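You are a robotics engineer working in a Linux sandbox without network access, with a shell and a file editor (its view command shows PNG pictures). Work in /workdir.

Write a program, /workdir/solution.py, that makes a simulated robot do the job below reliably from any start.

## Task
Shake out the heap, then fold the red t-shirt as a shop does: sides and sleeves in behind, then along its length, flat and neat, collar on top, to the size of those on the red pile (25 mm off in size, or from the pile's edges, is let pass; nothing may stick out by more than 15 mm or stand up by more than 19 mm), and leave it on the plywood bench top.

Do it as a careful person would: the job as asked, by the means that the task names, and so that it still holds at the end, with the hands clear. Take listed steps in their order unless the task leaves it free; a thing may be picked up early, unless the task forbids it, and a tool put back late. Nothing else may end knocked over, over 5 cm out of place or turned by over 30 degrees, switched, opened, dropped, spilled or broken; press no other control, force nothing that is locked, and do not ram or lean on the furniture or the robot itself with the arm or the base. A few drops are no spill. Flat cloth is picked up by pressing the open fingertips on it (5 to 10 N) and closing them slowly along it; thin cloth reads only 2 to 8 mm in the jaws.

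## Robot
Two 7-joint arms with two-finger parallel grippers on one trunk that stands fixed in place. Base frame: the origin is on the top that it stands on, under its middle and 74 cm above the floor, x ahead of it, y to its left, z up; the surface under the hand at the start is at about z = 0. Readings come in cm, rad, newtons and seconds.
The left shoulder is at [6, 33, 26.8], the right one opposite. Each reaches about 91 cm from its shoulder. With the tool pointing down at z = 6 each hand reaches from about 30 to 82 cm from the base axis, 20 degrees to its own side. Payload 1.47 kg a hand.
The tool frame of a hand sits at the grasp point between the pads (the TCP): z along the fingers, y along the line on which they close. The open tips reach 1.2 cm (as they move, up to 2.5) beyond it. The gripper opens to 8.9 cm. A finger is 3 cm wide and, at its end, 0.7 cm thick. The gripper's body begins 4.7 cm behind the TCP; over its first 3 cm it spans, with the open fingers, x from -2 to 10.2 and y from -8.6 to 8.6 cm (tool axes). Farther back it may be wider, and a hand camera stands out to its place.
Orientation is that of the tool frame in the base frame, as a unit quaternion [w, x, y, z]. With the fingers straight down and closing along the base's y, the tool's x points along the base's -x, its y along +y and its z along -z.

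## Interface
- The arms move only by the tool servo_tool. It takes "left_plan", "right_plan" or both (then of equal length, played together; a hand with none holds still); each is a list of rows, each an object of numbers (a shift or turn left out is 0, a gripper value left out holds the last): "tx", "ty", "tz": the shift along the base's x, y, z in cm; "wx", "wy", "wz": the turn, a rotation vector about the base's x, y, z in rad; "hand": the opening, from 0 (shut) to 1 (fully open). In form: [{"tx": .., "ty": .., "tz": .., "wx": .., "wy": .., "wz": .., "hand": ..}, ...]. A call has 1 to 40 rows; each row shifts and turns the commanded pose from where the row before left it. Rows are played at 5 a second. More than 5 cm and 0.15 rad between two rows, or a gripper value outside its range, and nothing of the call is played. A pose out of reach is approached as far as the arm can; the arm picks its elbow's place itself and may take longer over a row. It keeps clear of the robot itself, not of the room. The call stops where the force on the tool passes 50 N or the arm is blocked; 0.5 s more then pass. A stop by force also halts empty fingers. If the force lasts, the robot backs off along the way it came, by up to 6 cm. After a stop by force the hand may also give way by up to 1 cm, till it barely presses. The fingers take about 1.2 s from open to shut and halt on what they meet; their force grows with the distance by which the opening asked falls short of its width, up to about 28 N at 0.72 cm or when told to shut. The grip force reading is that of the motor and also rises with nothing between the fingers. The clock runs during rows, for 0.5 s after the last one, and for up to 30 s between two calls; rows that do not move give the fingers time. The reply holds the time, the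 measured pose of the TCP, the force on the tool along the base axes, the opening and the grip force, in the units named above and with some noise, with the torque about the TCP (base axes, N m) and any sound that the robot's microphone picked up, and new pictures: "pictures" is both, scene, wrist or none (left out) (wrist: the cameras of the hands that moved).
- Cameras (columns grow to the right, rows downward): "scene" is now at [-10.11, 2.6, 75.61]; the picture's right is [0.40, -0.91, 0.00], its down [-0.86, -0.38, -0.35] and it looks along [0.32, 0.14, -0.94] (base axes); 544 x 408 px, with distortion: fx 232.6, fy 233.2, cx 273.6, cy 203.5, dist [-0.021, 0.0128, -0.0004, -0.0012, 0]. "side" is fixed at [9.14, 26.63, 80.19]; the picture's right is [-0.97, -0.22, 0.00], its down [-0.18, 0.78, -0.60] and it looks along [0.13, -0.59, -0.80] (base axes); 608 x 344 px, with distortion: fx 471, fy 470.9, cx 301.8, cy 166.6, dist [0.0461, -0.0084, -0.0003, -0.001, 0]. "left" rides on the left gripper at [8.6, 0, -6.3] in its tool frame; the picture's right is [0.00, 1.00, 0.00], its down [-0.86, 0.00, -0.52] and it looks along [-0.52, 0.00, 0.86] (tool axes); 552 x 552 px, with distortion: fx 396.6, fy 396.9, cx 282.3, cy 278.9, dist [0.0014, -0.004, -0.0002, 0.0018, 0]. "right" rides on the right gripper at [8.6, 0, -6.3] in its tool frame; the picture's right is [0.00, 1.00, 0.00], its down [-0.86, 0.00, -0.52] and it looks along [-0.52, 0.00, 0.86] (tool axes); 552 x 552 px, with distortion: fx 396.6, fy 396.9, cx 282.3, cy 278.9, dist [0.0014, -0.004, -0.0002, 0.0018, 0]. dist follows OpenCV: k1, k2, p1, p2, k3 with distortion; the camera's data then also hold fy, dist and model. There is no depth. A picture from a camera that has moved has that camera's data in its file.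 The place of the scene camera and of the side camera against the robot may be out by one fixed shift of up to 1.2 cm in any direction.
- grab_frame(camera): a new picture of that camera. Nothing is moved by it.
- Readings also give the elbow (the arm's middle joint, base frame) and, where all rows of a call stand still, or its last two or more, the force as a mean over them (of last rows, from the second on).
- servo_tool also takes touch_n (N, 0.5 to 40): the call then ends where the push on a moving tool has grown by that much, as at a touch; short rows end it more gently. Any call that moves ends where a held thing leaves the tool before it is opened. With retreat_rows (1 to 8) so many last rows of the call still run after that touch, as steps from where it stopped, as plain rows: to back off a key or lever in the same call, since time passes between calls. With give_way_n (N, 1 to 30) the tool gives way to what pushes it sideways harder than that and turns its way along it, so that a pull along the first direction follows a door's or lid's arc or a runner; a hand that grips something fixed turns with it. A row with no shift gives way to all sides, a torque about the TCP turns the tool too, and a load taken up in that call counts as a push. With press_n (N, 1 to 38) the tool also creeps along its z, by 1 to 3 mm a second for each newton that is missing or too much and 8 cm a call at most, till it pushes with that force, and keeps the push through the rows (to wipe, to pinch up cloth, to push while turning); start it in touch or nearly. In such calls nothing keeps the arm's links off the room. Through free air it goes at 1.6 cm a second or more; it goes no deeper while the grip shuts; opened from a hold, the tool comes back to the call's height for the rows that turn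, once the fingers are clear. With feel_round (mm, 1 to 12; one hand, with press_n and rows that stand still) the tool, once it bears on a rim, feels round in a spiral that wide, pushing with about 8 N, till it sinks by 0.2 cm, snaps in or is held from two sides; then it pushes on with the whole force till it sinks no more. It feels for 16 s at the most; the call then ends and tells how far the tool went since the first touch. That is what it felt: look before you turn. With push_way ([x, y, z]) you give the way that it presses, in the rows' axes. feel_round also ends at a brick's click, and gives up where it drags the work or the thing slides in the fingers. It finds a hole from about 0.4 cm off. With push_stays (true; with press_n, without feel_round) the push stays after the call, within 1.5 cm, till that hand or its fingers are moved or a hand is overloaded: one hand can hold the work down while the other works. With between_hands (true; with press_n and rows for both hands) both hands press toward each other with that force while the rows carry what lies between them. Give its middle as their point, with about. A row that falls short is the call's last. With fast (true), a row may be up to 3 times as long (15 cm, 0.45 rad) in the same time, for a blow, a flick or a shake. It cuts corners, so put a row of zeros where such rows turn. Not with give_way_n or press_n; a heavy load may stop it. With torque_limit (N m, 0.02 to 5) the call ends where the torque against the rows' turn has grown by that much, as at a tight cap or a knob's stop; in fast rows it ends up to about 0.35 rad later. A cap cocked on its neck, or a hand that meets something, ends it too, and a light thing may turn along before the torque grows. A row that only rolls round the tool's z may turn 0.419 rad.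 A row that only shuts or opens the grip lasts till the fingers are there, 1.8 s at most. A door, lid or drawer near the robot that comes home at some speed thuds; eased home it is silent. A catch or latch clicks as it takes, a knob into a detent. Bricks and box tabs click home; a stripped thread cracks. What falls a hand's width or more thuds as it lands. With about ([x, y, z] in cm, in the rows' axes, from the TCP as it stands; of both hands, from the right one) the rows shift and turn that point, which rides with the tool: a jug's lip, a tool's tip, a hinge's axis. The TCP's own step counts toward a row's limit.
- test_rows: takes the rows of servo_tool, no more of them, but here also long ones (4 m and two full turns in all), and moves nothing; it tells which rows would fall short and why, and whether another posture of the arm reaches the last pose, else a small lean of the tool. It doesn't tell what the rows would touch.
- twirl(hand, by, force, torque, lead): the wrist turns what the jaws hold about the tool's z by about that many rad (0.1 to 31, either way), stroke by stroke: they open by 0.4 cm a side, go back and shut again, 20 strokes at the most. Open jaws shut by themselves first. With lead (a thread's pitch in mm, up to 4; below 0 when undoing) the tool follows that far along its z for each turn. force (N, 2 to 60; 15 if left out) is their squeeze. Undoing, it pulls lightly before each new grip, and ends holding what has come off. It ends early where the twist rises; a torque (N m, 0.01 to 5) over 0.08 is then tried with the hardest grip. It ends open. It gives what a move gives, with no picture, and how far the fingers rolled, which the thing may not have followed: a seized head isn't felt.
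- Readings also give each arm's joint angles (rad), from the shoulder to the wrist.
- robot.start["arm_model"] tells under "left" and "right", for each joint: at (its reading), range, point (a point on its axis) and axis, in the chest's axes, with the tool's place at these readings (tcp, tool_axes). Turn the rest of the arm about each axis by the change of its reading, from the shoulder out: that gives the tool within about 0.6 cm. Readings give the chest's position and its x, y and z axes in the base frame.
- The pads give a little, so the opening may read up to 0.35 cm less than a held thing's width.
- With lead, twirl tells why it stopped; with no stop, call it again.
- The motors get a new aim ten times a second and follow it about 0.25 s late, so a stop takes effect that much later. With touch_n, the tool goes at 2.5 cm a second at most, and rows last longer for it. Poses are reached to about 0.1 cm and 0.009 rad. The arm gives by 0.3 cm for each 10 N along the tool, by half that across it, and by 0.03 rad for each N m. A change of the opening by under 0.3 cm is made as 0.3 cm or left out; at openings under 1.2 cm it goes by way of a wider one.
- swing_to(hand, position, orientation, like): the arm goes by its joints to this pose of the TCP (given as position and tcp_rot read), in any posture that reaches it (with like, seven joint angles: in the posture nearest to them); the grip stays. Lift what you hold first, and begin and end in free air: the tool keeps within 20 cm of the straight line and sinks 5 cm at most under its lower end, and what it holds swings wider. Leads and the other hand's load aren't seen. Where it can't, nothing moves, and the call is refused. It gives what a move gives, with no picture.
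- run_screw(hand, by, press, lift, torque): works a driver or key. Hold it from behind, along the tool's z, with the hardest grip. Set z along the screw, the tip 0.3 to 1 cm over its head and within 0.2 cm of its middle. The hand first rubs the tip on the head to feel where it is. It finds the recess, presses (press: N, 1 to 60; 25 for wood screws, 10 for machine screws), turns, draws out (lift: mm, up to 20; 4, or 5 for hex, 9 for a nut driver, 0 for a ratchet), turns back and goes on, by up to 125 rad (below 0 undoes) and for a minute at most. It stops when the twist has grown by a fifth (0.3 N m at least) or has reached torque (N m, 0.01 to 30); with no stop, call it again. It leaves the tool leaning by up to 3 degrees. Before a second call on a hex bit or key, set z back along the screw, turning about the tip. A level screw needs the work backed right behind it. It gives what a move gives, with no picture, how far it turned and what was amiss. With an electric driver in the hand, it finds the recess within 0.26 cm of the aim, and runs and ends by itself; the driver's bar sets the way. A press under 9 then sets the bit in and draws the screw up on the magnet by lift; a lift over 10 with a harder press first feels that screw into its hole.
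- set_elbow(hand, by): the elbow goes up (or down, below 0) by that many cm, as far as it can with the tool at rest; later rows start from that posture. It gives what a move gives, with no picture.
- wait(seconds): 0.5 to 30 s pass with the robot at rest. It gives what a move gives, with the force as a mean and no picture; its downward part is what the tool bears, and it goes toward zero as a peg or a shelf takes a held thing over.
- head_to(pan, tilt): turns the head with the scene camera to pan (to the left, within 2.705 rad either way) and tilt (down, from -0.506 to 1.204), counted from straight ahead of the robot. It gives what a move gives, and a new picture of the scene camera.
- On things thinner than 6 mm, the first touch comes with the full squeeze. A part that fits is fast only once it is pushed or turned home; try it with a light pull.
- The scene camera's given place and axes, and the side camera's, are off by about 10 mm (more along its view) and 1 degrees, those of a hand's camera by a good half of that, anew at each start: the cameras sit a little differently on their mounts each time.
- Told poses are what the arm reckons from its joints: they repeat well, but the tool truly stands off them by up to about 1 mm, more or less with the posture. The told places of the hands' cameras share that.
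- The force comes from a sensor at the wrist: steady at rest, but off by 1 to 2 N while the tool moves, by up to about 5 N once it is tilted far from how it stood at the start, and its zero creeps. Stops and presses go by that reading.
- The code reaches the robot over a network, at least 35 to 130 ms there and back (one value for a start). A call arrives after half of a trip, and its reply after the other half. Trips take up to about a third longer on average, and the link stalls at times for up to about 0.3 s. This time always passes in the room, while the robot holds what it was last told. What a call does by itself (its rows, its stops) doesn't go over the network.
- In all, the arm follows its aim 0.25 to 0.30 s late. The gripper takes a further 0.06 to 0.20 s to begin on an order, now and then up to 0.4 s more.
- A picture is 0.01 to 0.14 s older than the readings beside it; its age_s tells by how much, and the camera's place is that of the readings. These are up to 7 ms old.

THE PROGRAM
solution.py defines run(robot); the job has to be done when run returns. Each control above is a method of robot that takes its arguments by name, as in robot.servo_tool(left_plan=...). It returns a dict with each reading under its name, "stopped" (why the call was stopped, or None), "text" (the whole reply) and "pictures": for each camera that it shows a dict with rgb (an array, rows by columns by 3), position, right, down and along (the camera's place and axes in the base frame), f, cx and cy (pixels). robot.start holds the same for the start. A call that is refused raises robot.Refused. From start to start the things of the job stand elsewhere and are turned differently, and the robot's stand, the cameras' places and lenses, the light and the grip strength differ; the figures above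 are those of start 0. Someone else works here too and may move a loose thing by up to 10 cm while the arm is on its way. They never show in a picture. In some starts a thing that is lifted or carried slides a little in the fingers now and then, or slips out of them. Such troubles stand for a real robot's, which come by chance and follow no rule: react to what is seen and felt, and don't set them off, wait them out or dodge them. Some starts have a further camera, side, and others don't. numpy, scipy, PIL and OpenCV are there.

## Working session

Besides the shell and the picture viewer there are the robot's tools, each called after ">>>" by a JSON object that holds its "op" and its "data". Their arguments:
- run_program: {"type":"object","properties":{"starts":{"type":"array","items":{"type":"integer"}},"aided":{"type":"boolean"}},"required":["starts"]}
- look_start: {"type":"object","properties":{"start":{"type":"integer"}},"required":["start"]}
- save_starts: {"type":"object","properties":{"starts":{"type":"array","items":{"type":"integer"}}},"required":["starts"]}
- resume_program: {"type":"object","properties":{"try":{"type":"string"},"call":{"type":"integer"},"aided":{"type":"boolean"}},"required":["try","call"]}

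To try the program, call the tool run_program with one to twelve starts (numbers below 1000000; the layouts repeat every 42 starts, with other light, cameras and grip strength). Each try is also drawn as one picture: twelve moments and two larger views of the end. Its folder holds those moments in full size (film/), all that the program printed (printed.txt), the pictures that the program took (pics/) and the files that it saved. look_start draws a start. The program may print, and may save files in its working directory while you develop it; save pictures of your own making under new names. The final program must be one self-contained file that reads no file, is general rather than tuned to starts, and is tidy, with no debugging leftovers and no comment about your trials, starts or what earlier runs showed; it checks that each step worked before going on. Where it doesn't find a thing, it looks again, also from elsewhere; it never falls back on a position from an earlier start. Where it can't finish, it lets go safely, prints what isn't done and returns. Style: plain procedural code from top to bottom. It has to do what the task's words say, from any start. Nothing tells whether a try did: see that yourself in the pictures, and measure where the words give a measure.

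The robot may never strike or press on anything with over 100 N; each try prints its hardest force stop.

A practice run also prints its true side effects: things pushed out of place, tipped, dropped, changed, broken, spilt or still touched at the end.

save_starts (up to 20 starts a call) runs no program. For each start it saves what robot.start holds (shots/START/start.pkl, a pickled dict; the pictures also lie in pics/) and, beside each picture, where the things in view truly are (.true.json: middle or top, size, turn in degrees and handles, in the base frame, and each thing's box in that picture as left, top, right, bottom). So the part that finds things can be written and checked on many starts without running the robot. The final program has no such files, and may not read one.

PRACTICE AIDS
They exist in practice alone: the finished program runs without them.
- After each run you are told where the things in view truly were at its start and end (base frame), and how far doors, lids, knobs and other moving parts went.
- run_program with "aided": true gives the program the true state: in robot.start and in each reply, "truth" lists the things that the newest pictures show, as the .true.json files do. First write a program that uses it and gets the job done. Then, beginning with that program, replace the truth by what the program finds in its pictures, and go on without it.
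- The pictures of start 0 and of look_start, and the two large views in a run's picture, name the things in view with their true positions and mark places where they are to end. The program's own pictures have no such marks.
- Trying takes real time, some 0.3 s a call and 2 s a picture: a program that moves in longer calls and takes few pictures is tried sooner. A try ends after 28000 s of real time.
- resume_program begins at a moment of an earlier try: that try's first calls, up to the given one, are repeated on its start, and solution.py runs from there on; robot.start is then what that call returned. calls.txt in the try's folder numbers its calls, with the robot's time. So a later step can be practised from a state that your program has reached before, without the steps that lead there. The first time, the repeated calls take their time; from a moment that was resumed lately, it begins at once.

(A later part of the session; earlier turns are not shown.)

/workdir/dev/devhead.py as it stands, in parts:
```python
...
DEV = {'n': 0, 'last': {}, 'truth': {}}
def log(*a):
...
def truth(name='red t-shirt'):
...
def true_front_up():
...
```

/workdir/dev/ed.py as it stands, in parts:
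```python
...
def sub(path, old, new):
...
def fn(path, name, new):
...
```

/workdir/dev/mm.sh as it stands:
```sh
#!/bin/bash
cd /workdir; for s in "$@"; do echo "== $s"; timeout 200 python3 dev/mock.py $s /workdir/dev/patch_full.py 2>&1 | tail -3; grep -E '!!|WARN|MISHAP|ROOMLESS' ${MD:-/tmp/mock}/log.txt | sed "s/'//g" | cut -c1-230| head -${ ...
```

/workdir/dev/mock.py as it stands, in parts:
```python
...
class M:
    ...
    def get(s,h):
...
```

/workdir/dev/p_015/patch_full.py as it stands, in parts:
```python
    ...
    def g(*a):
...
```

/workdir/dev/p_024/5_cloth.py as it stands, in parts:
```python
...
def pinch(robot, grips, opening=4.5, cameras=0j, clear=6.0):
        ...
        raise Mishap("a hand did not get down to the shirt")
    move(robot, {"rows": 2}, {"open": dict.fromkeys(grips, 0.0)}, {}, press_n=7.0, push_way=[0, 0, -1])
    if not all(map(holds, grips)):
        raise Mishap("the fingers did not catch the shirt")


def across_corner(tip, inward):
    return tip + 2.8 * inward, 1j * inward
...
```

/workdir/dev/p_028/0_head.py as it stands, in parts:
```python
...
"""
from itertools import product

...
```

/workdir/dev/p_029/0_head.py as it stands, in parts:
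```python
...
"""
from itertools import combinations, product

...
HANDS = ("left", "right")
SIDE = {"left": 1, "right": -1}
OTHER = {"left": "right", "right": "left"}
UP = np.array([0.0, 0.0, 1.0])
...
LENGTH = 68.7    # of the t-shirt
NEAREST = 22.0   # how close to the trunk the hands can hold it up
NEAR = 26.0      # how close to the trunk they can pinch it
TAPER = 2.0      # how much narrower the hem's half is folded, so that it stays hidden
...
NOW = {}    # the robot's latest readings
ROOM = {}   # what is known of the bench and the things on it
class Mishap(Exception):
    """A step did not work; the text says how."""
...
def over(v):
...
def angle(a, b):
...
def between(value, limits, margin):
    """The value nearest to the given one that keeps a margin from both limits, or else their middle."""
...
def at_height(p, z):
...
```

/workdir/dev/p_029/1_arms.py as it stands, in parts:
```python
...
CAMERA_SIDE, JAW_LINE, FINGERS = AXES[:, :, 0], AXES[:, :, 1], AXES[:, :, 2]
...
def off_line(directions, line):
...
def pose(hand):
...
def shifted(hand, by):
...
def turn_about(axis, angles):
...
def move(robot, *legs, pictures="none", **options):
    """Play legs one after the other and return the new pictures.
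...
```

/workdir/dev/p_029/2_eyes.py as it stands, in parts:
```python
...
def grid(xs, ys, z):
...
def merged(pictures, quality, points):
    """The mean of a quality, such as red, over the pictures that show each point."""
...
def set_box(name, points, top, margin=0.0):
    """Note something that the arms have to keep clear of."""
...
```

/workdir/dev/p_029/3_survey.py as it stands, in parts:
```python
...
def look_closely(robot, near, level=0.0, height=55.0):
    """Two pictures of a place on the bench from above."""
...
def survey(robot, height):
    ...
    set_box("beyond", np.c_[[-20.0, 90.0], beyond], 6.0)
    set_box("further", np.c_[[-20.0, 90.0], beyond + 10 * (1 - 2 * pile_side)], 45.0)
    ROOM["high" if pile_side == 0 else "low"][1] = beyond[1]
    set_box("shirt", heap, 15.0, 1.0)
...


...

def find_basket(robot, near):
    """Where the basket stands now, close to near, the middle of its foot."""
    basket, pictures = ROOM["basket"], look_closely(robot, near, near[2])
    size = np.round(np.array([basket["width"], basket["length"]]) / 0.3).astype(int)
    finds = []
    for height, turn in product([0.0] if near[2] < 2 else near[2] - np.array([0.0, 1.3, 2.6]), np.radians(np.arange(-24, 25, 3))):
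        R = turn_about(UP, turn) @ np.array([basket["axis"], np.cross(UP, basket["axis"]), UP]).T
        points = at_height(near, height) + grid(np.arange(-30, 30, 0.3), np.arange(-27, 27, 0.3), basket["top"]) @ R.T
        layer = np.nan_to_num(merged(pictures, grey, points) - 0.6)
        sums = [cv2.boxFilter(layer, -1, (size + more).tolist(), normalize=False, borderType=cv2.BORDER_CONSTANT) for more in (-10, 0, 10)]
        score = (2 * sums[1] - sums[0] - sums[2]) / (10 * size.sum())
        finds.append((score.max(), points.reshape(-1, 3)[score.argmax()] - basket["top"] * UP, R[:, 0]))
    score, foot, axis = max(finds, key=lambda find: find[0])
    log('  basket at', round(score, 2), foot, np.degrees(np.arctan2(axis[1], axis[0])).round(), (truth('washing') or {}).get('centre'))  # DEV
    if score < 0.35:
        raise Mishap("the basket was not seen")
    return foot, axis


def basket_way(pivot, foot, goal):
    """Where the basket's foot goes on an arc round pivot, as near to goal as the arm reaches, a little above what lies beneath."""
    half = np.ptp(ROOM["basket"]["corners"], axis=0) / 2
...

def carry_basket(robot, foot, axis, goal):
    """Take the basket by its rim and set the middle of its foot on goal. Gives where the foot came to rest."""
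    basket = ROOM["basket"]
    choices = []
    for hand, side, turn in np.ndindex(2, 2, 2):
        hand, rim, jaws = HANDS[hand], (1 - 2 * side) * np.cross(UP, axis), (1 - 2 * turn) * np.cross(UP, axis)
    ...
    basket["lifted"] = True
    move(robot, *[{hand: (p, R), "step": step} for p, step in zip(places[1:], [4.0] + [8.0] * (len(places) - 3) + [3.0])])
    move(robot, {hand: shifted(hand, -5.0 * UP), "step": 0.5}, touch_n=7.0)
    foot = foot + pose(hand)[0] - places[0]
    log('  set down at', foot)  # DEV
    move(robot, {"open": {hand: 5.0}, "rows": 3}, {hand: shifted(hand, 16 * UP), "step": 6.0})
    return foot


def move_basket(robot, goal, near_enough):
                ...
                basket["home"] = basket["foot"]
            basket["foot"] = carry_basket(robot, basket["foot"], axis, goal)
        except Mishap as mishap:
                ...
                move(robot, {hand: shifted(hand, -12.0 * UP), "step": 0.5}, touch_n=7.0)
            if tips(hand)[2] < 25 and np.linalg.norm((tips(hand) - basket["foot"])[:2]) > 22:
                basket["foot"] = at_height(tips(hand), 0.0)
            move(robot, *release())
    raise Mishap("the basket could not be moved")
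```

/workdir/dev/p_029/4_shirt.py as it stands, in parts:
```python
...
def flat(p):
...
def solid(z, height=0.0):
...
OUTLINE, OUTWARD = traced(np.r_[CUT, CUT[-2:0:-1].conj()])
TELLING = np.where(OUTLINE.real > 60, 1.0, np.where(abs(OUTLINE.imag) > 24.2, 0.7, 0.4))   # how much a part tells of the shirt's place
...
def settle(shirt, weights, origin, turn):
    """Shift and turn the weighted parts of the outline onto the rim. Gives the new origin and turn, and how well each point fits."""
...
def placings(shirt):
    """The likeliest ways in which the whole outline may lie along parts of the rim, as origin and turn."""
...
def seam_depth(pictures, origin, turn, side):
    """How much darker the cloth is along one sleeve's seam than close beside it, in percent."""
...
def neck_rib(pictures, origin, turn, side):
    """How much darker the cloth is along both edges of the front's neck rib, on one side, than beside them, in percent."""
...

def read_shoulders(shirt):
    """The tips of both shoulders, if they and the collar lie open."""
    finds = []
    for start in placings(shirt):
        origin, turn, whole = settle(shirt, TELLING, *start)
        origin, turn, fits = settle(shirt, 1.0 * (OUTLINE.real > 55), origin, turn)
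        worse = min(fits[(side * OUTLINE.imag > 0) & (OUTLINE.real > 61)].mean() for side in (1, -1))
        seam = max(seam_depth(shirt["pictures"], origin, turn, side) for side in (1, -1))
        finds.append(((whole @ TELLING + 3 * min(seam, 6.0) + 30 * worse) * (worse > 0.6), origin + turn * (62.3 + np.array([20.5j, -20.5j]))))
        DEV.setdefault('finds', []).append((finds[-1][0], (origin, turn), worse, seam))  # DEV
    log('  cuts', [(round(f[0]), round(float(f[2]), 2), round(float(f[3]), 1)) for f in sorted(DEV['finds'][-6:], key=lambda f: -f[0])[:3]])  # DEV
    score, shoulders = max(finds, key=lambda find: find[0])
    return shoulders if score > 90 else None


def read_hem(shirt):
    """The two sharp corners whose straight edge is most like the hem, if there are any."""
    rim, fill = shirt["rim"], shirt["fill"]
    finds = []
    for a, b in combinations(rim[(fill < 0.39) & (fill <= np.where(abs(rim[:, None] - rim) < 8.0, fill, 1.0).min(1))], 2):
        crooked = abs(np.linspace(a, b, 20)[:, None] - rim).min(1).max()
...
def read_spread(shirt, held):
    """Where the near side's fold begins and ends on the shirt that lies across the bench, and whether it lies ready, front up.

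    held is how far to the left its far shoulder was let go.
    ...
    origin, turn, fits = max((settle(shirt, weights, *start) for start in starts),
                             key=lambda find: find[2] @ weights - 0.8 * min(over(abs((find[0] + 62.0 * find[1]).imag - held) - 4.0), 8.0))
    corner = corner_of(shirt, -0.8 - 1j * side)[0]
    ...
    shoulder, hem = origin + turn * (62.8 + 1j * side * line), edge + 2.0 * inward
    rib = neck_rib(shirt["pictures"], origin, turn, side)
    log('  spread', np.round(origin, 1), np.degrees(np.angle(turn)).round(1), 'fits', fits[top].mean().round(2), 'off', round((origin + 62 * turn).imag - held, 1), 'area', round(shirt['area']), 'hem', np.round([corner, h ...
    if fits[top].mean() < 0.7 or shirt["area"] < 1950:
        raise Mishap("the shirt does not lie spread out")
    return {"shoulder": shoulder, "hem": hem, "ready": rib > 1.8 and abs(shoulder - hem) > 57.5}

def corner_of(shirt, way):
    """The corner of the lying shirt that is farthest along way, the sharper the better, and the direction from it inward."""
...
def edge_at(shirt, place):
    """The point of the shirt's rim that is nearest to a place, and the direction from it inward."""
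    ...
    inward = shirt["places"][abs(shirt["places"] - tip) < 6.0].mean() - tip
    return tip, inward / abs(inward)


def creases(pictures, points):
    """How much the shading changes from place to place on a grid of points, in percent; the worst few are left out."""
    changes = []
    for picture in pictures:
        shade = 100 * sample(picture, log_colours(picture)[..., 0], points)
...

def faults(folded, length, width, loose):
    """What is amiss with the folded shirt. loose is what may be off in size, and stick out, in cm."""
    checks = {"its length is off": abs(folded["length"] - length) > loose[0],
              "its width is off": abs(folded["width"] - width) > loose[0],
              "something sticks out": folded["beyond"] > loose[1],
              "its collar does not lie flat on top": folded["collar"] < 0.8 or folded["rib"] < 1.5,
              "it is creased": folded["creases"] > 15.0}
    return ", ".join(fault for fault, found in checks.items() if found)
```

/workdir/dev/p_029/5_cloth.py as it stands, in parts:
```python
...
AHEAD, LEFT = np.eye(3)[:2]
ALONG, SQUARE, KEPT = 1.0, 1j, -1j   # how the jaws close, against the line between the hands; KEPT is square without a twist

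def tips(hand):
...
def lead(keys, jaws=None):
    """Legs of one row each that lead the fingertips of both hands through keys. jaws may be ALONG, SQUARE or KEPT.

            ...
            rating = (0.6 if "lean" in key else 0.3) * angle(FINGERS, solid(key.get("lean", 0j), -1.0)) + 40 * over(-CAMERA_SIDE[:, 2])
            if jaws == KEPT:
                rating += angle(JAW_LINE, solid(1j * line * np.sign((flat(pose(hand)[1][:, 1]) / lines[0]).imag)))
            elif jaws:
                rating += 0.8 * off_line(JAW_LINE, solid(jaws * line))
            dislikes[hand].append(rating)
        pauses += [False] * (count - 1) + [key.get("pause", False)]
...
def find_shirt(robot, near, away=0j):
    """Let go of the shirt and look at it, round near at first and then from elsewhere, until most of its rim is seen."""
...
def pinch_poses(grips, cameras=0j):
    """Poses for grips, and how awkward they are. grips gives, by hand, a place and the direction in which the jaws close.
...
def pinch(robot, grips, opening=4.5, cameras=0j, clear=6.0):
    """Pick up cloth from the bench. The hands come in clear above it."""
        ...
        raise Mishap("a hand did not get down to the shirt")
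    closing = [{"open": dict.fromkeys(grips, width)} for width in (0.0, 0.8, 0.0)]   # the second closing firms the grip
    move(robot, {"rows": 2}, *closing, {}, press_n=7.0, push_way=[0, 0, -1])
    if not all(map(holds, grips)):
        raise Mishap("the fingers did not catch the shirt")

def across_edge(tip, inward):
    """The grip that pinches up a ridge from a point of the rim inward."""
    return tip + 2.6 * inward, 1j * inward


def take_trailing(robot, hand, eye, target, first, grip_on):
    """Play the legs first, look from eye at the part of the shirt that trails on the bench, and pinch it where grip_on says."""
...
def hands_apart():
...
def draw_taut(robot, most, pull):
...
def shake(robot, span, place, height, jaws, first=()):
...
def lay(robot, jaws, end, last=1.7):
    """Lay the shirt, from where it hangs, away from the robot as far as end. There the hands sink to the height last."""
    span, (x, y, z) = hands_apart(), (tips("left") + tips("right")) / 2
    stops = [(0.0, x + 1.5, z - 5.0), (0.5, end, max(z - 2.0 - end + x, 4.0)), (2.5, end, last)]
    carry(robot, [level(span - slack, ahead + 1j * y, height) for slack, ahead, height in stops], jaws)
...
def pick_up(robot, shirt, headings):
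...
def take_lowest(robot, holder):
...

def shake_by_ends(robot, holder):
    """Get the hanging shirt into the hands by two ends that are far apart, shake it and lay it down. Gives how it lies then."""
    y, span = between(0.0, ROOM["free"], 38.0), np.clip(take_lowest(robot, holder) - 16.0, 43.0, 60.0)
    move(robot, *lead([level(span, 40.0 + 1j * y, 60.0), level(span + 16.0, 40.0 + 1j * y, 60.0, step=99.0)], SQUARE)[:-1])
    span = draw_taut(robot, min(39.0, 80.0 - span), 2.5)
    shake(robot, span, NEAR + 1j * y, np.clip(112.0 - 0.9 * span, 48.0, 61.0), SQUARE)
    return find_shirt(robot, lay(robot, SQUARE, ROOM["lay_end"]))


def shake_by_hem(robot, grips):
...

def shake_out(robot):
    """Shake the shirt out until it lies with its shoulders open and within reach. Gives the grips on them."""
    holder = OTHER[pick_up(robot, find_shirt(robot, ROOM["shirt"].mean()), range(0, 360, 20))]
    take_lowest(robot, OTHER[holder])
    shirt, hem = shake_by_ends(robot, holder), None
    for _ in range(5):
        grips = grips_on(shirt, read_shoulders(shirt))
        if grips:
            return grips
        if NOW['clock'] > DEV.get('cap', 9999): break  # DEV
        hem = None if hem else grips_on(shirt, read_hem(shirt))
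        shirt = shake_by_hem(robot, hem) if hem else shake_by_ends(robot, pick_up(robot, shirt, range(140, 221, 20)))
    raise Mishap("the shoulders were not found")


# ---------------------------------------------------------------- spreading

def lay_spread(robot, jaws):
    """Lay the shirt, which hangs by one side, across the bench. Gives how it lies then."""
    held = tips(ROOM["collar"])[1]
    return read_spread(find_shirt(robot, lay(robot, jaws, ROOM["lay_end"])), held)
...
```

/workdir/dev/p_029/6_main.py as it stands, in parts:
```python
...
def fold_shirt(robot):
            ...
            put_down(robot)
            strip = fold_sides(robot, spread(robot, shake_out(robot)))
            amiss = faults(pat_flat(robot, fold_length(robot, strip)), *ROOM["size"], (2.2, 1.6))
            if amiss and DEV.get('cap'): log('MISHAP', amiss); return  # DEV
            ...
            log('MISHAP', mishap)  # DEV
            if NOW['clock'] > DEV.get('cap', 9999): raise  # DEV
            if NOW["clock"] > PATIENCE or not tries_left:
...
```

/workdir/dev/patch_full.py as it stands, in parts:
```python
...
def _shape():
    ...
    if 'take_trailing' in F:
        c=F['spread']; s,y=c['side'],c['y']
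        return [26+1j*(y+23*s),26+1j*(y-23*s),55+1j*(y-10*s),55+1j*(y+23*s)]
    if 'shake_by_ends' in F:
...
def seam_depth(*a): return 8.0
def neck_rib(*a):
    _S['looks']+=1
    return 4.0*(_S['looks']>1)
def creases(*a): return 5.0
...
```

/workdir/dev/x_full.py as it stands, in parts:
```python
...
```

```bash
cd /workdir; cat > /tmp/e1.py <<'EOF'
exec(open('dev/ed.py').read())
M='/workdir/dev/p/6_main.py'
sub(H,"from itertools import combinations, product","from itertools import product")
fn(R,'read_shoulders','''
def read_shoulders(shirt):
    """Grips on both shoulders and whether the front is up; None unless the shoulders and the collar lie open."""
    finds = []
    for start in placings(shirt):
        origin, turn, whole = settle(shirt, TELLING, *start)
        origin, turn, fits = settle(shirt, 1.0 * (OUTLINE.real > 55), origin, turn)
        worse = min(fits[(side * OUTLINE.imag > 0) & (OUTLINE.real > 61)].mean() for side in (1, -1))
        seam = max(seam_depth(shirt["pictures"], origin, turn, side) for side in (1, -1))
        finds.append(((whole @ TELLING + 3 * min(seam, 6.0) + 30 * worse) * (worse > 0.6), origin, turn))
        DEV.setdefault('finds', []).append((finds[-1][0], (origin, turn), worse, seam))  # DEV
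    log('  cuts', [(round(f[0]), round(float(f[2]), 2), round(float(f[3]), 1)) for f in sorted(DEV['finds'][-6:], key=lambda f: -f[0])[:3]])  # DEV
    score, origin, turn = max(finds, key=lambda find: find[0])
    if score < 90:
        return None
    grips = {hand: across_edge(*edge_at(shirt, origin + turn * (62.3 - 20.5j * SIDE[hand]))) for hand in HANDS}
    ribs = [neck_rib(shirt["pictures"], origin, turn, side) for side in (1, -1)]
    log('  ribs', np.round(ribs, 1), 'turn', np.degrees(np.angle(turn)).round(), 'truly', truth() and (np.diff(flat(truth()['own_corners'])[[3, 2]])[0] / turn).imag < 0)  # DEV
    return {"grips": grips, "cameras": -turn, "front": sum(ribs) > 3.2}
''')
s=open(R).read()
import re
s=re.sub(r'def read_hem\(shirt\):.*?\n\n\n(?=def )','',s,count=1,flags=re.S)
open(R,'w').write(s)
sub(R,'''across the bench, and whether it lies ready, front up.
''','''across the bench.
''')
sub(R,"min(over(abs((find[0] + 62.0 * find[1]).imag - held) - 4.0), 8.0)","min(over(abs(side * ((find[0] + 62.0 * find[1]).imag - held) + 4.0) - 3.0), 8.0)")
sub(R,'''    rib = neck_rib(shirt["pictures"], origin, turn, side)
''','''    rib = neck_rib(shirt["pictures"], origin, turn, side)  # DEV
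''')
sub(R,'''fits[top].mean() < 0.7 or shirt["area"] < 1950''','''fits[top].mean() < 0.8 or shirt["area"] < 1900''')
sub(R,''', "ready": rib > 1.8 and abs(shoulder - hem) > 57.5}''','}')
sub(R,'''    return tip, inward / abs(inward)
''','''    return tip, inward / abs(inward)


def across_edge(tip, inward):
    """The grip that pinches up a ridge from a point of the rim inward: its place, and the direction in which the jaws close."""
    return tip + 2.6 * inward, 1j * inward
''')
sub(C,'''def across_edge(tip, inward):
    """The grip that pinches up a ridge from a point of the rim inward."""
    return tip + 2.6 * inward, 1j * inward


''','')
fn(R,'faults','''
def faults(folded, length, width, loose):
    """What is amiss with the folded shirt. loose is how much may be off in size, stick out, and be creased."""
    checks = {"its length is off": abs(folded["length"] - length) > loose[0],
              "its width is off": abs(folded["width"] - width) > loose[0],
              "something sticks out": folded["beyond"] > loose[1],
              "its collar does not lie flat on top": folded["collar"] < 0.8 or folded["rib"] < 1.5,
              "it is creased": folded["creases"] > loose[2]}
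    return ", ".join(fault for fault, found in checks.items() if found)
''')
sub(M,'(2.2, 1.6)','(2.2, 1.6, 15.0)')
# lead
sub(C,'''ALONG, SQUARE, KEPT = 1.0, 1j, -1j   # how the jaws close, against the line between the hands; KEPT is square without a twist''',
 '''ALONG, SQUARE, EITHER = 1.0, 1j, -1j   # how the jaws close, against the line between the hands; EITHER is square, twisted or not''')
sub(C,"jaws may be ALONG, SQUARE or KEPT.","jaws may be ALONG, SQUARE or EITHER.")
sub(C,'''            if jaws == KEPT:
                rating += angle(JAW_LINE, solid(1j * line * np.sign((flat(pose(hand)[1][:, 1]) / lines[0]).imag)))
            elif jaws:
                rating += 0.8 * off_line(JAW_LINE, solid(jaws * line))
''','''            if jaws == EITHER:
                rating += 0.8 * off_line(JAW_LINE, solid(jaws * line))
            elif jaws:
                rating += angle(JAW_LINE, solid(jaws * line * np.sign((flat(pose(hand)[1][:, 1]) / (jaws * lines[0])).real)))
''')
sub(C,'''    closing = [{"open": dict.fromkeys(grips, width)} for width in (0.0, 0.8, 0.0)]   # the second closing firms the grip
    move(robot, {"rows": 2}, *closing, {}, press_n=7.0, push_way=[0, 0, -1])
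''','''    move(robot, {"rows": 2}, {"open": dict.fromkeys(grips, 0.0)}, {}, press_n=7.0, push_way=[0, 0, -1])
    for _ in range(2):
        slack = [hand for hand in grips if NOW[hand + "_grasp_force"] < 14.0]
        if slack:
            move(robot, *[{"open": dict.fromkeys(slack, width)} for width in (0.8, 0.0)], {}, press_n=7.0, push_way=[0, 0, -1])
''')
sub(C,'''from where it hangs, away from the robot as far as end.''','''from where it hangs, forth or back as far as end.''')
sub(C,'''(0.0, x + 1.5, z - 5.0), (0.5, end, max(z - 2.0 - end + x, 4.0))''','''(0.0, x + 1.5 * np.sign(end - x), z - 5.0), (0.5, end, max(z - 2.0 - abs(end - x), 4.0))''')
fn(C,'shake_by_ends','''
def shake_by_ends(robot, holder):
    """Get the hanging shirt into the hands by two ends that are far apart, shake it and lay it down. Gives how it lies then."""
    y, span = between(0.0, ROOM["free"], 44.0), np.clip(take_lowest(robot, holder) - 16.0, 43.0, 60.0)
    move(robot, *lead([level(span, 40.0 + 1j * y, 60.0), level(span + 16.0, 40.0 + 1j * y, 60.0, step=99.0)], EITHER)[:-1])
    span = draw_taut(robot, min(39.0, 80.0 - span), 2.5)
    shake(robot, span, NEAR + 1j * y, np.clip(112.0 - 0.9 * span, 48.0, 61.0), EITHER)
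    return find_shirt(robot, lay(robot, EITHER, ROOM["lay_end"]))
''')
s=open(C).read()
s=re.sub(r'def shake_by_hem\(.*?\n\n\n(?=def )','',s,count=1,flags=re.S)
s=re.sub(r'def grips_on\(.*?\n\n\n(?=def )','',s,count=1,flags=re.S)
s=s.replace('KEPT','SQUARE')
open(C,'w').write(s)
fn(C,'shake_out','''
def shake_out(robot):
    """Shake the shirt out until it lies with its shoulders open and within reach. Gives what is read of them."""
    holder = pick_up(robot, find_shirt(robot, ROOM["shirt"].mean()), range(0, 360, 20))
    take_lowest(robot, holder)
    shirt = shake_by_ends(robot, OTHER[holder])
    for tries_left in range(6, -1, -1):
        shoulders = read_shoulders(shirt)
        if shoulders:
            crossed = over(2.0 - (shoulders["grips"]["left"][0] - shoulders["grips"]["right"][0]).imag)
            log('  shoulders', np.round([g[0] for g in shoulders['grips'].values()]), pinch_poses(shoulders["grips"], shoulders["cameras"])[1].round(1), crossed.round(1))  # DEV
            if pinch_poses(shoulders["grips"], shoulders["cameras"])[1] + 0.2 * crossed < 9.0:
                return shoulders
        if late(0): tries_left = 0  # DEV
        if not tries_left:
            raise Mishap("the shoulders were not found")
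        shirt = shake_by_ends(robot, pick_up(robot, shirt, range(140, 221, 20)))
''')
fn(C,'lay_spread','''
def lay_spread(robot):
    """Lay the shirt, which hangs by one side, across the bench. Gives where its near side is to fold."""
    held = tips(ROOM["collar"])[1]
    return read_spread(find_shirt(robot, lay(robot, SQUARE, ROOM["lay_end"])), held)
''')
fn(C,'spread','''
def spread(robot, shoulders):
    """Shake the shirt by its shoulders, change one hand to the hem's corner below the other, and lay the shirt across the bench.

    The same face is up as before. Gives where the near side is to fold.
    """
    hand, side = OTHER[ROOM["collar"]], SIDE[ROOM["collar"]]
    hem = min(ROOM["lay_end"] - 4.5, 55.0) + 1j * between(-12.0 * side, ROOM["free"], 22.0)
    pinch(robot, shoulders["grips"], cameras=shoulders["cameras"])
    shake(robot, max(hands_apart(), 38.0), hem, 65.0, ALONG)
    lay(robot, ALONG, NEAR + 1.0, 34.0)
    take_trailing(robot, hand, solid(hem - 5.0, 42.0), hem - 3.0 + 15j * side, [{"open": {hand: 3.5}, "rows": 3}],
                  lambda shirt: across_edge(*corner_of(shirt, 1.0 + 0.8j * side)))
    shake(robot, 58.0, NEAREST + 1j * ROOM["middle"], 58.0, SQUARE)
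    return lay_spread(robot)
''')
fn(C,'fold_sides','''
def fold_sides(robot, fold, front):
    """Turn the spread shirt over until it lies smooth and front up, and fold it into a neat strip. Gives that strip."""
    for _ in range(6):
        log('  front', front, true_front_up())  # DEV
        if front and abs(fold["shoulder"] - fold["hem"]) > 57.5:
            strip = lay_strip(robot, fold)
            amiss = faults(strip, LENGTH - 1.0, ROOM["size"][1] - TAPER / 2, (2.0, 2.4, 20.0))
            if not amiss:
                return strip
            print("Folding the sides again:", amiss)
            log('MISHAP', amiss)  # DEV
            near = strip["middle"] + 1j * SIDE[ROOM["collar"]] * strip["along"] * (strip["width"] / 2 - 2.5)
            fold = {"shoulder": near + strip["along"] * (strip["length"] / 2 - 6.0), "hem": near - strip["along"] * (strip["length"] / 2 - 2.5)}
            front = strip["collar"] < 0.8 or strip["rib"] >= 1.5   # a flat collar without its rib shows the back
        if late(1200): break  # DEV
        lift_by_fold(robot, fold, NEAREST, 50.0)
        fold, front = lay_spread(robot), not front
    raise Mishap("the sides did not fold in neatly")
''')
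sub(M,'''            strip = fold_sides(robot, spread(robot, shake_out(robot)))
''','''            shoulders = shake_out(robot)
            strip = fold_sides(robot, spread(robot, shoulders), shoulders["front"])
''')
sub(M,"if NOW['clock'] > DEV.get('cap', 9999): raise  # DEV","if late(-600): raise  # DEV")
open('/workdir/dev/devhead.py','a').write('''def late(more):
    return _time.time() - DEV['t0'] > DEV.get('cap', 1e9) + more
''')
open(X,'w').write("DEV['cap'] = 3300\n")
# basket
fn(S,'find_basket','''
def find_basket(robot, near):
    """The middle of the basket's foot, on the bench or on the pile, and its long axis. The search begins at near."""
    basket = ROOM["basket"]
    size = np.round(np.array([basket["width"], basket["length"]]) / 0.3).astype(int)
    for height in (55.0, 60.0, 51.0):
        pictures, finds = look_closely(robot, near, near[2], height), []
        for level, turn in product(np.r_[0.0, 3.0:ROOM["pile"]["top"] + 3.0:1.2], np.radians(np.arange(-30, 31, 3))):
            R = turn_about(UP, turn) @ np.array([basket["axis"], np.cross(UP, basket["axis"]), UP]).T
            points = at_height(near, level) + grid(np.arange(-30, 30, 0.3), np.arange(-27, 27, 0.3), basket["top"]) @ R.T
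            layer = np.nan_to_num(merged(pictures, grey, points) - 0.6)
            sums = [cv2.boxFilter(layer, -1, (size + more).tolist(), normalize=False, borderType=cv2.BORDER_CONSTANT) for more in (-10, 0, 10)]
            score = (2 * sums[1] - sums[0] - sums[2]) / (10 * size.sum())
            finds.append((score.max(), points.reshape(-1, 3)[score.argmax()] - basket["top"] * UP, R[:, 0]))
        score, foot, axis = max(finds, key=lambda find: find[0])
        log('  basket at', round(score, 2), foot, np.degrees(np.arctan2(axis[1], axis[0])).round(), (truth('washing') or {}).get('centre'))  # DEV
        if score > 0.42 and abs(flat(foot - near)) < 8.0:
            return foot, axis
        near = foot
    raise Mishap("the basket was not seen")
''')
sub(S,'''def carry_basket(robot, foot, axis, goal):
    """Take the basket by its rim and set the middle of its foot on goal. Gives where the foot came to rest."""
    basket = ROOM["basket"]
    choices = []
''','''def carry_basket(robot, axis, goal):
    """Take the basket by its rim, set the middle of its foot on goal, and note how far it got."""
    basket, foot = ROOM["basket"], ROOM["basket"]["foot"]
    choices = []
''')
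sub(S,'''    move(robot, *[{hand: (p, R), "step": step} for p, step in zip(places[1:], [4.0] + [8.0] * (len(places) - 3) + [3.0])])
    move(robot, {hand: shifted(hand, -5.0 * UP), "step": 0.5}, touch_n=7.0)
    foot = foot + pose(hand)[0] - places[0]
    log('  set down at', foot)  # DEV
    move(robot, {"open": {hand: 5.0}, "rows": 3}, {hand: shifted(hand, 16 * UP), "step": 6.0})
    return foot
''','''    try:
        move(robot, *[{hand: (p, R), "step": step} for p, step in zip(places[1:], [4.0] + [8.0] * (len(places) - 3) + [3.0])])
        move(robot, {hand: shifted(hand, -5.0 * UP), "step": 0.5}, touch_n=7.0)
    finally:
        basket["foot"] = foot + pose(hand)[0] - places[0]
    log('  set down at', basket['foot'])  # DEV
    move(robot, {"open": {hand: 5.0}, "rows": 3}, {hand: shifted(hand, 16 * UP), "step": 6.0})
''')
sub(S,'''basket["foot"] = carry_basket(robot, basket["foot"], axis, goal)''','''carry_basket(robot, axis, goal)''')
sub(S,'''            if tips(hand)[2] < 25 and np.linalg.norm((tips(hand) - basket["foot"])[:2]) > 22:
                basket["foot"] = at_height(tips(hand), 0.0)
''','')
sub(S,'''    set_box("further", np.c_[[-20.0, 90.0], beyond + 10 * (1 - 2 * pile_side)], 45.0)
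''','''    set_box("beside", np.c_[[20.0, 90.0], beyond + 2 * (1 - 2 * pile_side)], 36.0)
    set_box("further", np.c_[[-20.0, 90.0], beyond + 10 * (1 - 2 * pile_side)], 45.0)
''')
# mock
sub(P,'''        c=F['spread']; s,y=c['side'],c['y']
        return [26+1j*(y+23*s),26+1j*(y-23*s),55+1j*(y-10*s),55+1j*(y+23*s)]''','''        c=F['spread']; s,y,x=c['side'],c['hem'].imag,c['hem'].real
        return [x+1j*(y+23*s),x+1j*(y-23*s),27+1j*(y-20*s),27+1j*(y+23*s)]''')
sub(P,'''def neck_rib(*a):
    _S['looks']+=1
    return 4.0*(_S['looks']>1)''','''def neck_rib(*a):
    return 4.0*('read_shoulders' not in _frames())''')
EOF
python3 /tmp/e1.py; export OPENBLAS_NUM_THREADS=1; dev/mk.sh dev/x_full.py; grep -n "grasp_force" dev/mock.py dev/patch_survey.py; (MD=/tmp/mock1 W=1 N=10 dev/mm.sh 1 19 6 > /tmp/m1.txt &  MD=/tmp/mock2 W=-1 N=10 dev/mm.sh 1 19 6 > /tmp/m2.txt; wait); cat /tmp/m1.txt /tmp/m2.txt
```

```text
dev/mock.py:84:                        s.r[h+'_grip_width']=max(row['hand']*8.88,0.4); s.r[h+'_grasp_force']=25 if row['hand']<0.04 else 0
== 1
The t-shirt is folded.
  !! {arms: (0.8, 4)} of 12
#75 [    9 cpu 9.5] 180.5 12rows carry<fold_length<fold_shirt  WARN {l clash: 5.2, r clash: 5.2} 
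#103 [   11 cpu 11.1] 235.0 3rows tidy_up   
== 19
The t-shirt is folded.
  !! {arms: (0.1, 8)} of 12
#69 [    9 cpu 9.5] 170.9 12rows pinch<fold_length<fold_shirt  WARN {l clash: 3.7, r clash: 3.7} 
#70 [    9 cpu 9.5] 172.3 4rows pinch<fold_length<fold_shirt  WARN {l clash: 2.9, r clash: 2.9} 
#71 [   10 cpu 9.8] 175.3 12rows carry<fold_length<fold_shirt  WARN {l clash: 2.0, r clash: 2.0} 
#79 [   10 cpu 10.5] 194.8 40rows pat_flat<fold_shirt  WARN {l pile/12: 1.3} 
#101 [   11 cpu 11.5] 234.2 2rows tidy_up   
== 6
Starting again: an arm has no room
Not done: the t-shirt is not folded as asked; an arm has no room
Not done: the bench is not left as it was; an arm has no room
#40 [    5 cpu 5.6] 93.2 14rows look_down<find_shirt<shake_by_ends<shake_out  WARN {r short: 4.9} 
  !! {left short: (0.5, 6)} of 7
  !! {left short: (0.4, 0)} of 4
#50 [    6 cpu 6.6] 116.2 4rows pinch<take_trailing<spread<fold_shirt  WARN {l short: 3.6} 
  ROOMLESS carry shake left [ 48. -38.  10.] [ 48. -35.  16.] [0.  0.  6.2 0. ] [20. 20. 19. 21.] 0.0
  ROOMLESS carry shake right [ 29. -43.  39.] [ 30. -45.  42.] [0. 0. 0. 0.] [-1. -1. -2. -2.] 0.0
#51 [    7 cpu 6.8] 117.0 1rows carry<shake<spread<fold_shirt  WARN {l short: 59.6, l walls: 6.2, l pile/3: 4.9, l basket/3: 6.3} 
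  ROOMLESS carry shake left [ 48. -35.  16.] [ 46. -32.  22.] [24.  27.9 37.6] [-15.  -9.  14.] 0.0
  ROOMLESS carry shake right [ 30. -45.  42.] [ 31. -47.  45.] [0. 0. 0.] [-1. -1. -0.] 0.0
  !! {left short: (9.3, 1)} of 3
#54 [    7 cpu 7.1] 120.5 1rows carry<shake<spread<fold_shirt  WARN {'l short': 140.4, 'l walls': 37.6} 
== 1
The t-shirt is folded.
  !! {arms: (0.9, 9)} of 13
#75 [    9 cpu 9.3] 180.3 13rows pinch<fold_length<fold_shirt  WARN {l clash: 4.7, r clash: 4.7} 
#76 [    9 cpu 9.3] 181.7 4rows pinch<fold_length<fold_shirt  WARN {l clash: 2.9, r clash: 2.9} 
#77 [    9 cpu 9.6] 184.7 12rows carry<fold_length<fold_shirt  WARN {l clash: 3.5, r clash: 3.5} 
#106 [   11 cpu 11.1] 242.5 3rows tidy_up   
== 19
The t-shirt is folded.
#51 [    6 cpu 6.5] 124.0 29rows carry<shake<spread<fold_shirt  WARN {r short: 3.7} 
#52 [    6 cpu 6.5] 125.4 14rows draw_taut<shake<spread<fold_shirt  WARN {r short: 6.3} 
#53 [    7 cpu 6.8] 128.2 11rows carry<lay<lay_spread<spread  WARN {r short: 3.7} 
  !! {arms: (1.7, 9)} of 13
#75 [    9 cpu 9.4] 182.5 13rows pinch<fold_length<fold_shirt  WARN {l clash: 7.0, r clash: 7.0} 
  !! {arms: (1.1, 0)} of 4
#76 [    9 cpu 9.4] 183.9 4rows pinch<fold_length<fold_shirt  WARN {l clash: 6.1, r clash: 6.1} 
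  !! {arms: (1.0, 4)} of 12
#77 [    9 cpu 9.7] 186.9 12rows carry<fold_length<fold_shirt  WARN {l clash: 5.7, r clash: 5.7} 
#78 [   10 cpu 9.8] 191.1 18rows look_down<find_shirt<fold_length<fold_shirt  WARN {l clash: 2.3, r clash: 2.3} 
#107 [   11 cpu 11.4] 246.4 2rows tidy_up   
== 6
Starting again: an arm has no room
Not done: the t-shirt is not folded as asked; an arm has no room
Not done: the bench is not left as it was; an arm has no room
#40 [    5 cpu 5.3] 93.2 14rows look_down<find_shirt<shake_by_ends<shake_out  WARN {r short: 4.9} 
  !! {arms: (3.6, 9)} of 13
#42 [    5 cpu 5.5] 99.9 13rows pinch<spread<fold_shirt  WARN {l clash: 15.8, r clash: 15.8} 
  !! {arms: (3.4, 1)} of 28
#44 [    6 cpu 6.0] 107.5 28rows carry<shake<spread<fold_shirt  WARN {l clash: 18.2, r clash: 18.2, l short: 2.9} 
  !! {left short: (0.0, 6)} of 7
  !! {left short: (0.0, 3)} of 4
  ROOMLESS carry shake left [ 48. -38.  10.] [ 48. -35.  16.] [0.  0.  6.2 0. ] [22. 22. 24. 18.] 0.0
  ROOMLESS carry shake right [ 29. -43.  39.] [ 30. -45.  42.] [0. 0. 0. 0.] [-1. -2. -2. -2.] 0.0
  !! {left short: (0.1, 0)} of 1
#55 [    7 cpu 6.8] 125.6 1rows carry<shake<spread<fold_shirt  WARN {'l short': 153.6, 'l walls': 41.6} 
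```

```bash
cd /workdir; grep -E "work|pile \{" /tmp/mock1/log.txt | cut -c1-200; sed -n '/^#41 /,/^#52 /p' /tmp/mock1/log.txt | cut -c1-200; sed -n 1,200p dev/patch_survey.py | head -40
```

```text
  pile {'middle': [35.8, 21.6, 0.0], 'axis': [1.0, 0.0, 0.0], 'length': 37.2, 'width': 28.6, 'top': 4.7} 
  work {'free': [-75.0, 1.3], 'size': [38.9, 29.0], 'middle': -35.6, 'lay_end': 56.5, 'last': [1.5, 0.3]}
#41 [    5 cpu 5.6] 96.7 swing_to swing<pinch<spread<fold_shirt   
    r [28.07, -51.97, 59.14] F [0.0, 0.0, 0.0] w 3.5/0 q [-1.0, -0.5, -0.0, 1.5, 0.3, 1.9, -0.8] el [1, -26, 55] off 0 tilt 20
#42 [    5 cpu 5.7] 99.3 10rows pinch<spread<fold_shirt   
    l [54.09, -3.35, 3.31] F [0.0, 0.0, 0.0] w 4.5/0 q [0.3, 0.8, 0.6, 1.5, -0.7, 1.1, -0.7] el [29, 23, 43] off 7 tilt 13
    r [29.33, -32.72, 3.37] F [0.0, 0.0, 0.0] w 4.5/0 q [-1.1, -0.4, 1.2, 2.8, 0.7, 0.8, -0.3] el [5, -21, 54] off 12 tilt 13
#43 [    6 cpu 5.8] 100.8 set_elbow pinch<spread<fold_shirt   
    r [29.33, -32.72, 3.37] F [0.0, 0.0, 0.0] w 4.5/0 q [-0.4, -0.2, 0.4, 2.9, 0.2, 0.7, 0.1] el [5, -30, 56] off 3 tilt 13
#44 [    6 cpu 5.8] 102.2 4rows pinch<spread<fold_shirt   
    l [54.09, -3.35, 3.31] F [0.0, 0.0, 0.0] w 0.4/25 q [0.3, 0.8, 0.6, 1.5, -0.7, 1.1, -0.7] el [29, 23, 43] off 7 tilt 13
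    r [29.33, -32.72, 3.37] F [0.0, 0.0, 0.0] w 0.4/25 q [-0.4, -0.2, 0.4, 2.9, 0.2, 0.7, 0.1] el [5, -30, 56] off 3 tilt 13
#45 [    6 cpu 6.2] 107.6 24rows carry<shake<spread<fold_shirt   
      yawed [104, 15] fingers [[0.9, -0.0], [0.6, -0.0]] jaws [-90, -90]
    l [49.83, -2.14, 66.0] F [0.0, 0.0, 0.0] w 0.4/25 q [-0.1, -0.1, 1.0, 1.4, -0.8, 1.1, 1.0] el [6, 29, 56] off 2 tilt 65
    r [50.49, -39.27, 66.88] F [0.0, 0.0, 0.0] w 0.4/25 q [-0.4, -0.2, 0.2, 1.2, 0.2, 1.5, -0.2] el [5, -32, 57] off 1 tilt 39
#46 [    6 cpu 6.3] 109.0 14rows draw_taut<shake<spread<fold_shirt   
    l [49.83, -0.14, 66.0] F [0.0, 0.0, 0.0] w 0.4/25 q [-0.1, -0.2, 0.9, 1.4, -0.7, 1.0, 0.9] el [4, 29, 56] off 4 tilt 65
    r [50.49, -41.27, 66.88] F [0.0, 0.0, 0.0] w 0.4/25 q [-0.4, -0.2, 0.1, 1.2, 0.2, 1.5, -0.3] el [6, -32, 57] off 1 tilt 39
  length 41.1 [0.0, 0.0]
#47 [    6 cpu 6.4] 111.0 7rows carry<lay<spread<fold_shirt   
      yawed [0, 0] fingers [[-0.0, 0.0], [-0.4, 0.0]] jaws [-90, -90]
    l [27.0, -1.39, 36.4] F [0.0, 0.0, 0.0] w 0.4/25 q [0.1, -0.4, 0.7, 1.9, 0.2, 1.5, 0.8] el [-1, 30, 56] off 8 tilt 0
    r [28.05, -40.02, 36.16] F [0.0, 0.0, 0.0] w 0.4/25 q [-0.4, -0.5, 0.2, 2.1, -0.1, 2.0, -0.3] el [-1, -29, 55] off 3 tilt 26
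#48 [    6 cpu 6.5] 112.8 6rows look_at<take_trailing<spread<fold_shirt   
    l [41.43, -22.48, 33.07] F [0.0, 0.0, 0.0] w 3.5/0 q [0.4, 0.5, 0.9, 1.4, -0.7, 1.1, 1.4] el [20, 23, 51] off 7 tilt 26
  !! {'left short': (0.5, 6)} of 7
#49 [    6 cpu 6.5] 114.8 7rows pinch<take_trailing<spread<fold_shirt   
    l [49.63, -41.56, 3.51] F [0.0, 0.0, 0.0] w 4.5/0 q [1.0, 1.6, 0.3, 0.2, -0.7, 0.7, 0.5] el [20, 7, 21] off 4 tilt 39
  !! {'left short': (0.4, 0)} of 4
#50 [    6 cpu 6.6] 116.2 4rows pinch<take_trailing<spread<fold_shirt  WARN {'l short': 3.6} 
    l [49.63, -41.56, 3.51] F [0.0, 0.0, 0.0] w 0.4/25 q [1.1, 1.6, -0.1, 0.2, -0.2, 0.6, 0.4] el [20, 8, 20] off 4 tilt 39
  ROOMLESS carry shake left [ 48. -38.  10.] [ 48. -35.  16.] [0.  0.  6.2 0. ] [20. 20. 19. 21.] 0.0
  ROOMLESS carry shake right [ 29. -43.  39.] [ 30. -45.  42.] [0. 0. 0. 0.] [-1. -1. -2. -2.] 0.0
#51 [    7 cpu 6.8] 117.0 1rows carry<shake<spread<fold_shirt  WARN {'l short': 59.6, 'l walls': 6.2, 'l pile/3': 4.9, 'l basket/3': 6.3} 
      yawed [15, 13] fingers [[0.5, -0.3], [-0.3, 0.1]] jaws [60, -77]
    l [48.22, -38.37, 9.65] F [0.0, 0.0, 0.0] w 0.4/25 q [1.1, 1.7, -0.2, -0.0, -0.2, 1.0, 0.7] el [20, 8, 19] off 14 tilt 39
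    r [28.99, -42.59, 39.16] F [0.0, 0.0, 0.0] w 0.4/25 q [-0.4, -0.4, 0.0, 2.0, -0.0, 2.0, -0.6] el [-1, -30, 56] off 1 tilt 20
#52 [    7 cpu 7.0] 118.5 set_elbow carry<shake<spread<fold_shirt   
def _rect(t,top):
    c=np.array(t['centre'][:2]); a=np.radians(t['yaw']); u=np.array([np.cos(a),np.sin(a)]); v=np.array([-u[1],u[0]])
    P=np.array([c+i*t['size'][0]/2*u+j*t['size'][1]/2*v for i in(-1,1) for j in(-1,1)])
    return dict(rectangle(P),top=top)
_b=_rect(truth_of:=next(t for k,t in ROBOT.th.items() if k.startswith('washing')),8.5) if any(k.startswith('washing') for k in ROBOT.th) else _rect({'centre':[40,22,0],'yaw':5,'size':[30,23]},8.5)
_p=_rect(next(t for k,t in ROBOT.th.items() if k.startswith('folded')),4.7)
def find_things(pictures):
    b=ROBOT.bench; ROOM.update(far=b[0]+39,ends=np.array([b[1]-69,b[1]+69]),open_ahead=ROBOT.B)
    ROOM["low"][1], ROOM["high"][1] = ROOM['ends']; ROOM['low'][0] = -19 if ROBOT.B else -32; ROOM["high"][0] = ROOM['far'] + (40 if ROBOT.B else -0.5)
    c=np.array(ROBOT.th['red t-shirt']['centre'])
    return np.array([c+[-12,-12,0],c+[12,12,0]]),np.c_[_p['corners'],[0]*4],np.c_[_b['corners'],[0]*4]
def top_of(pictures,quality,near,heights):
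    if quality is red: return _p
    if len(heights)>1: return _b
    d=_p['middle']-_b['middle']; return dict(_b,middle=_p['middle'],corners=_b['corners']+d[:2],top=13.2)
```

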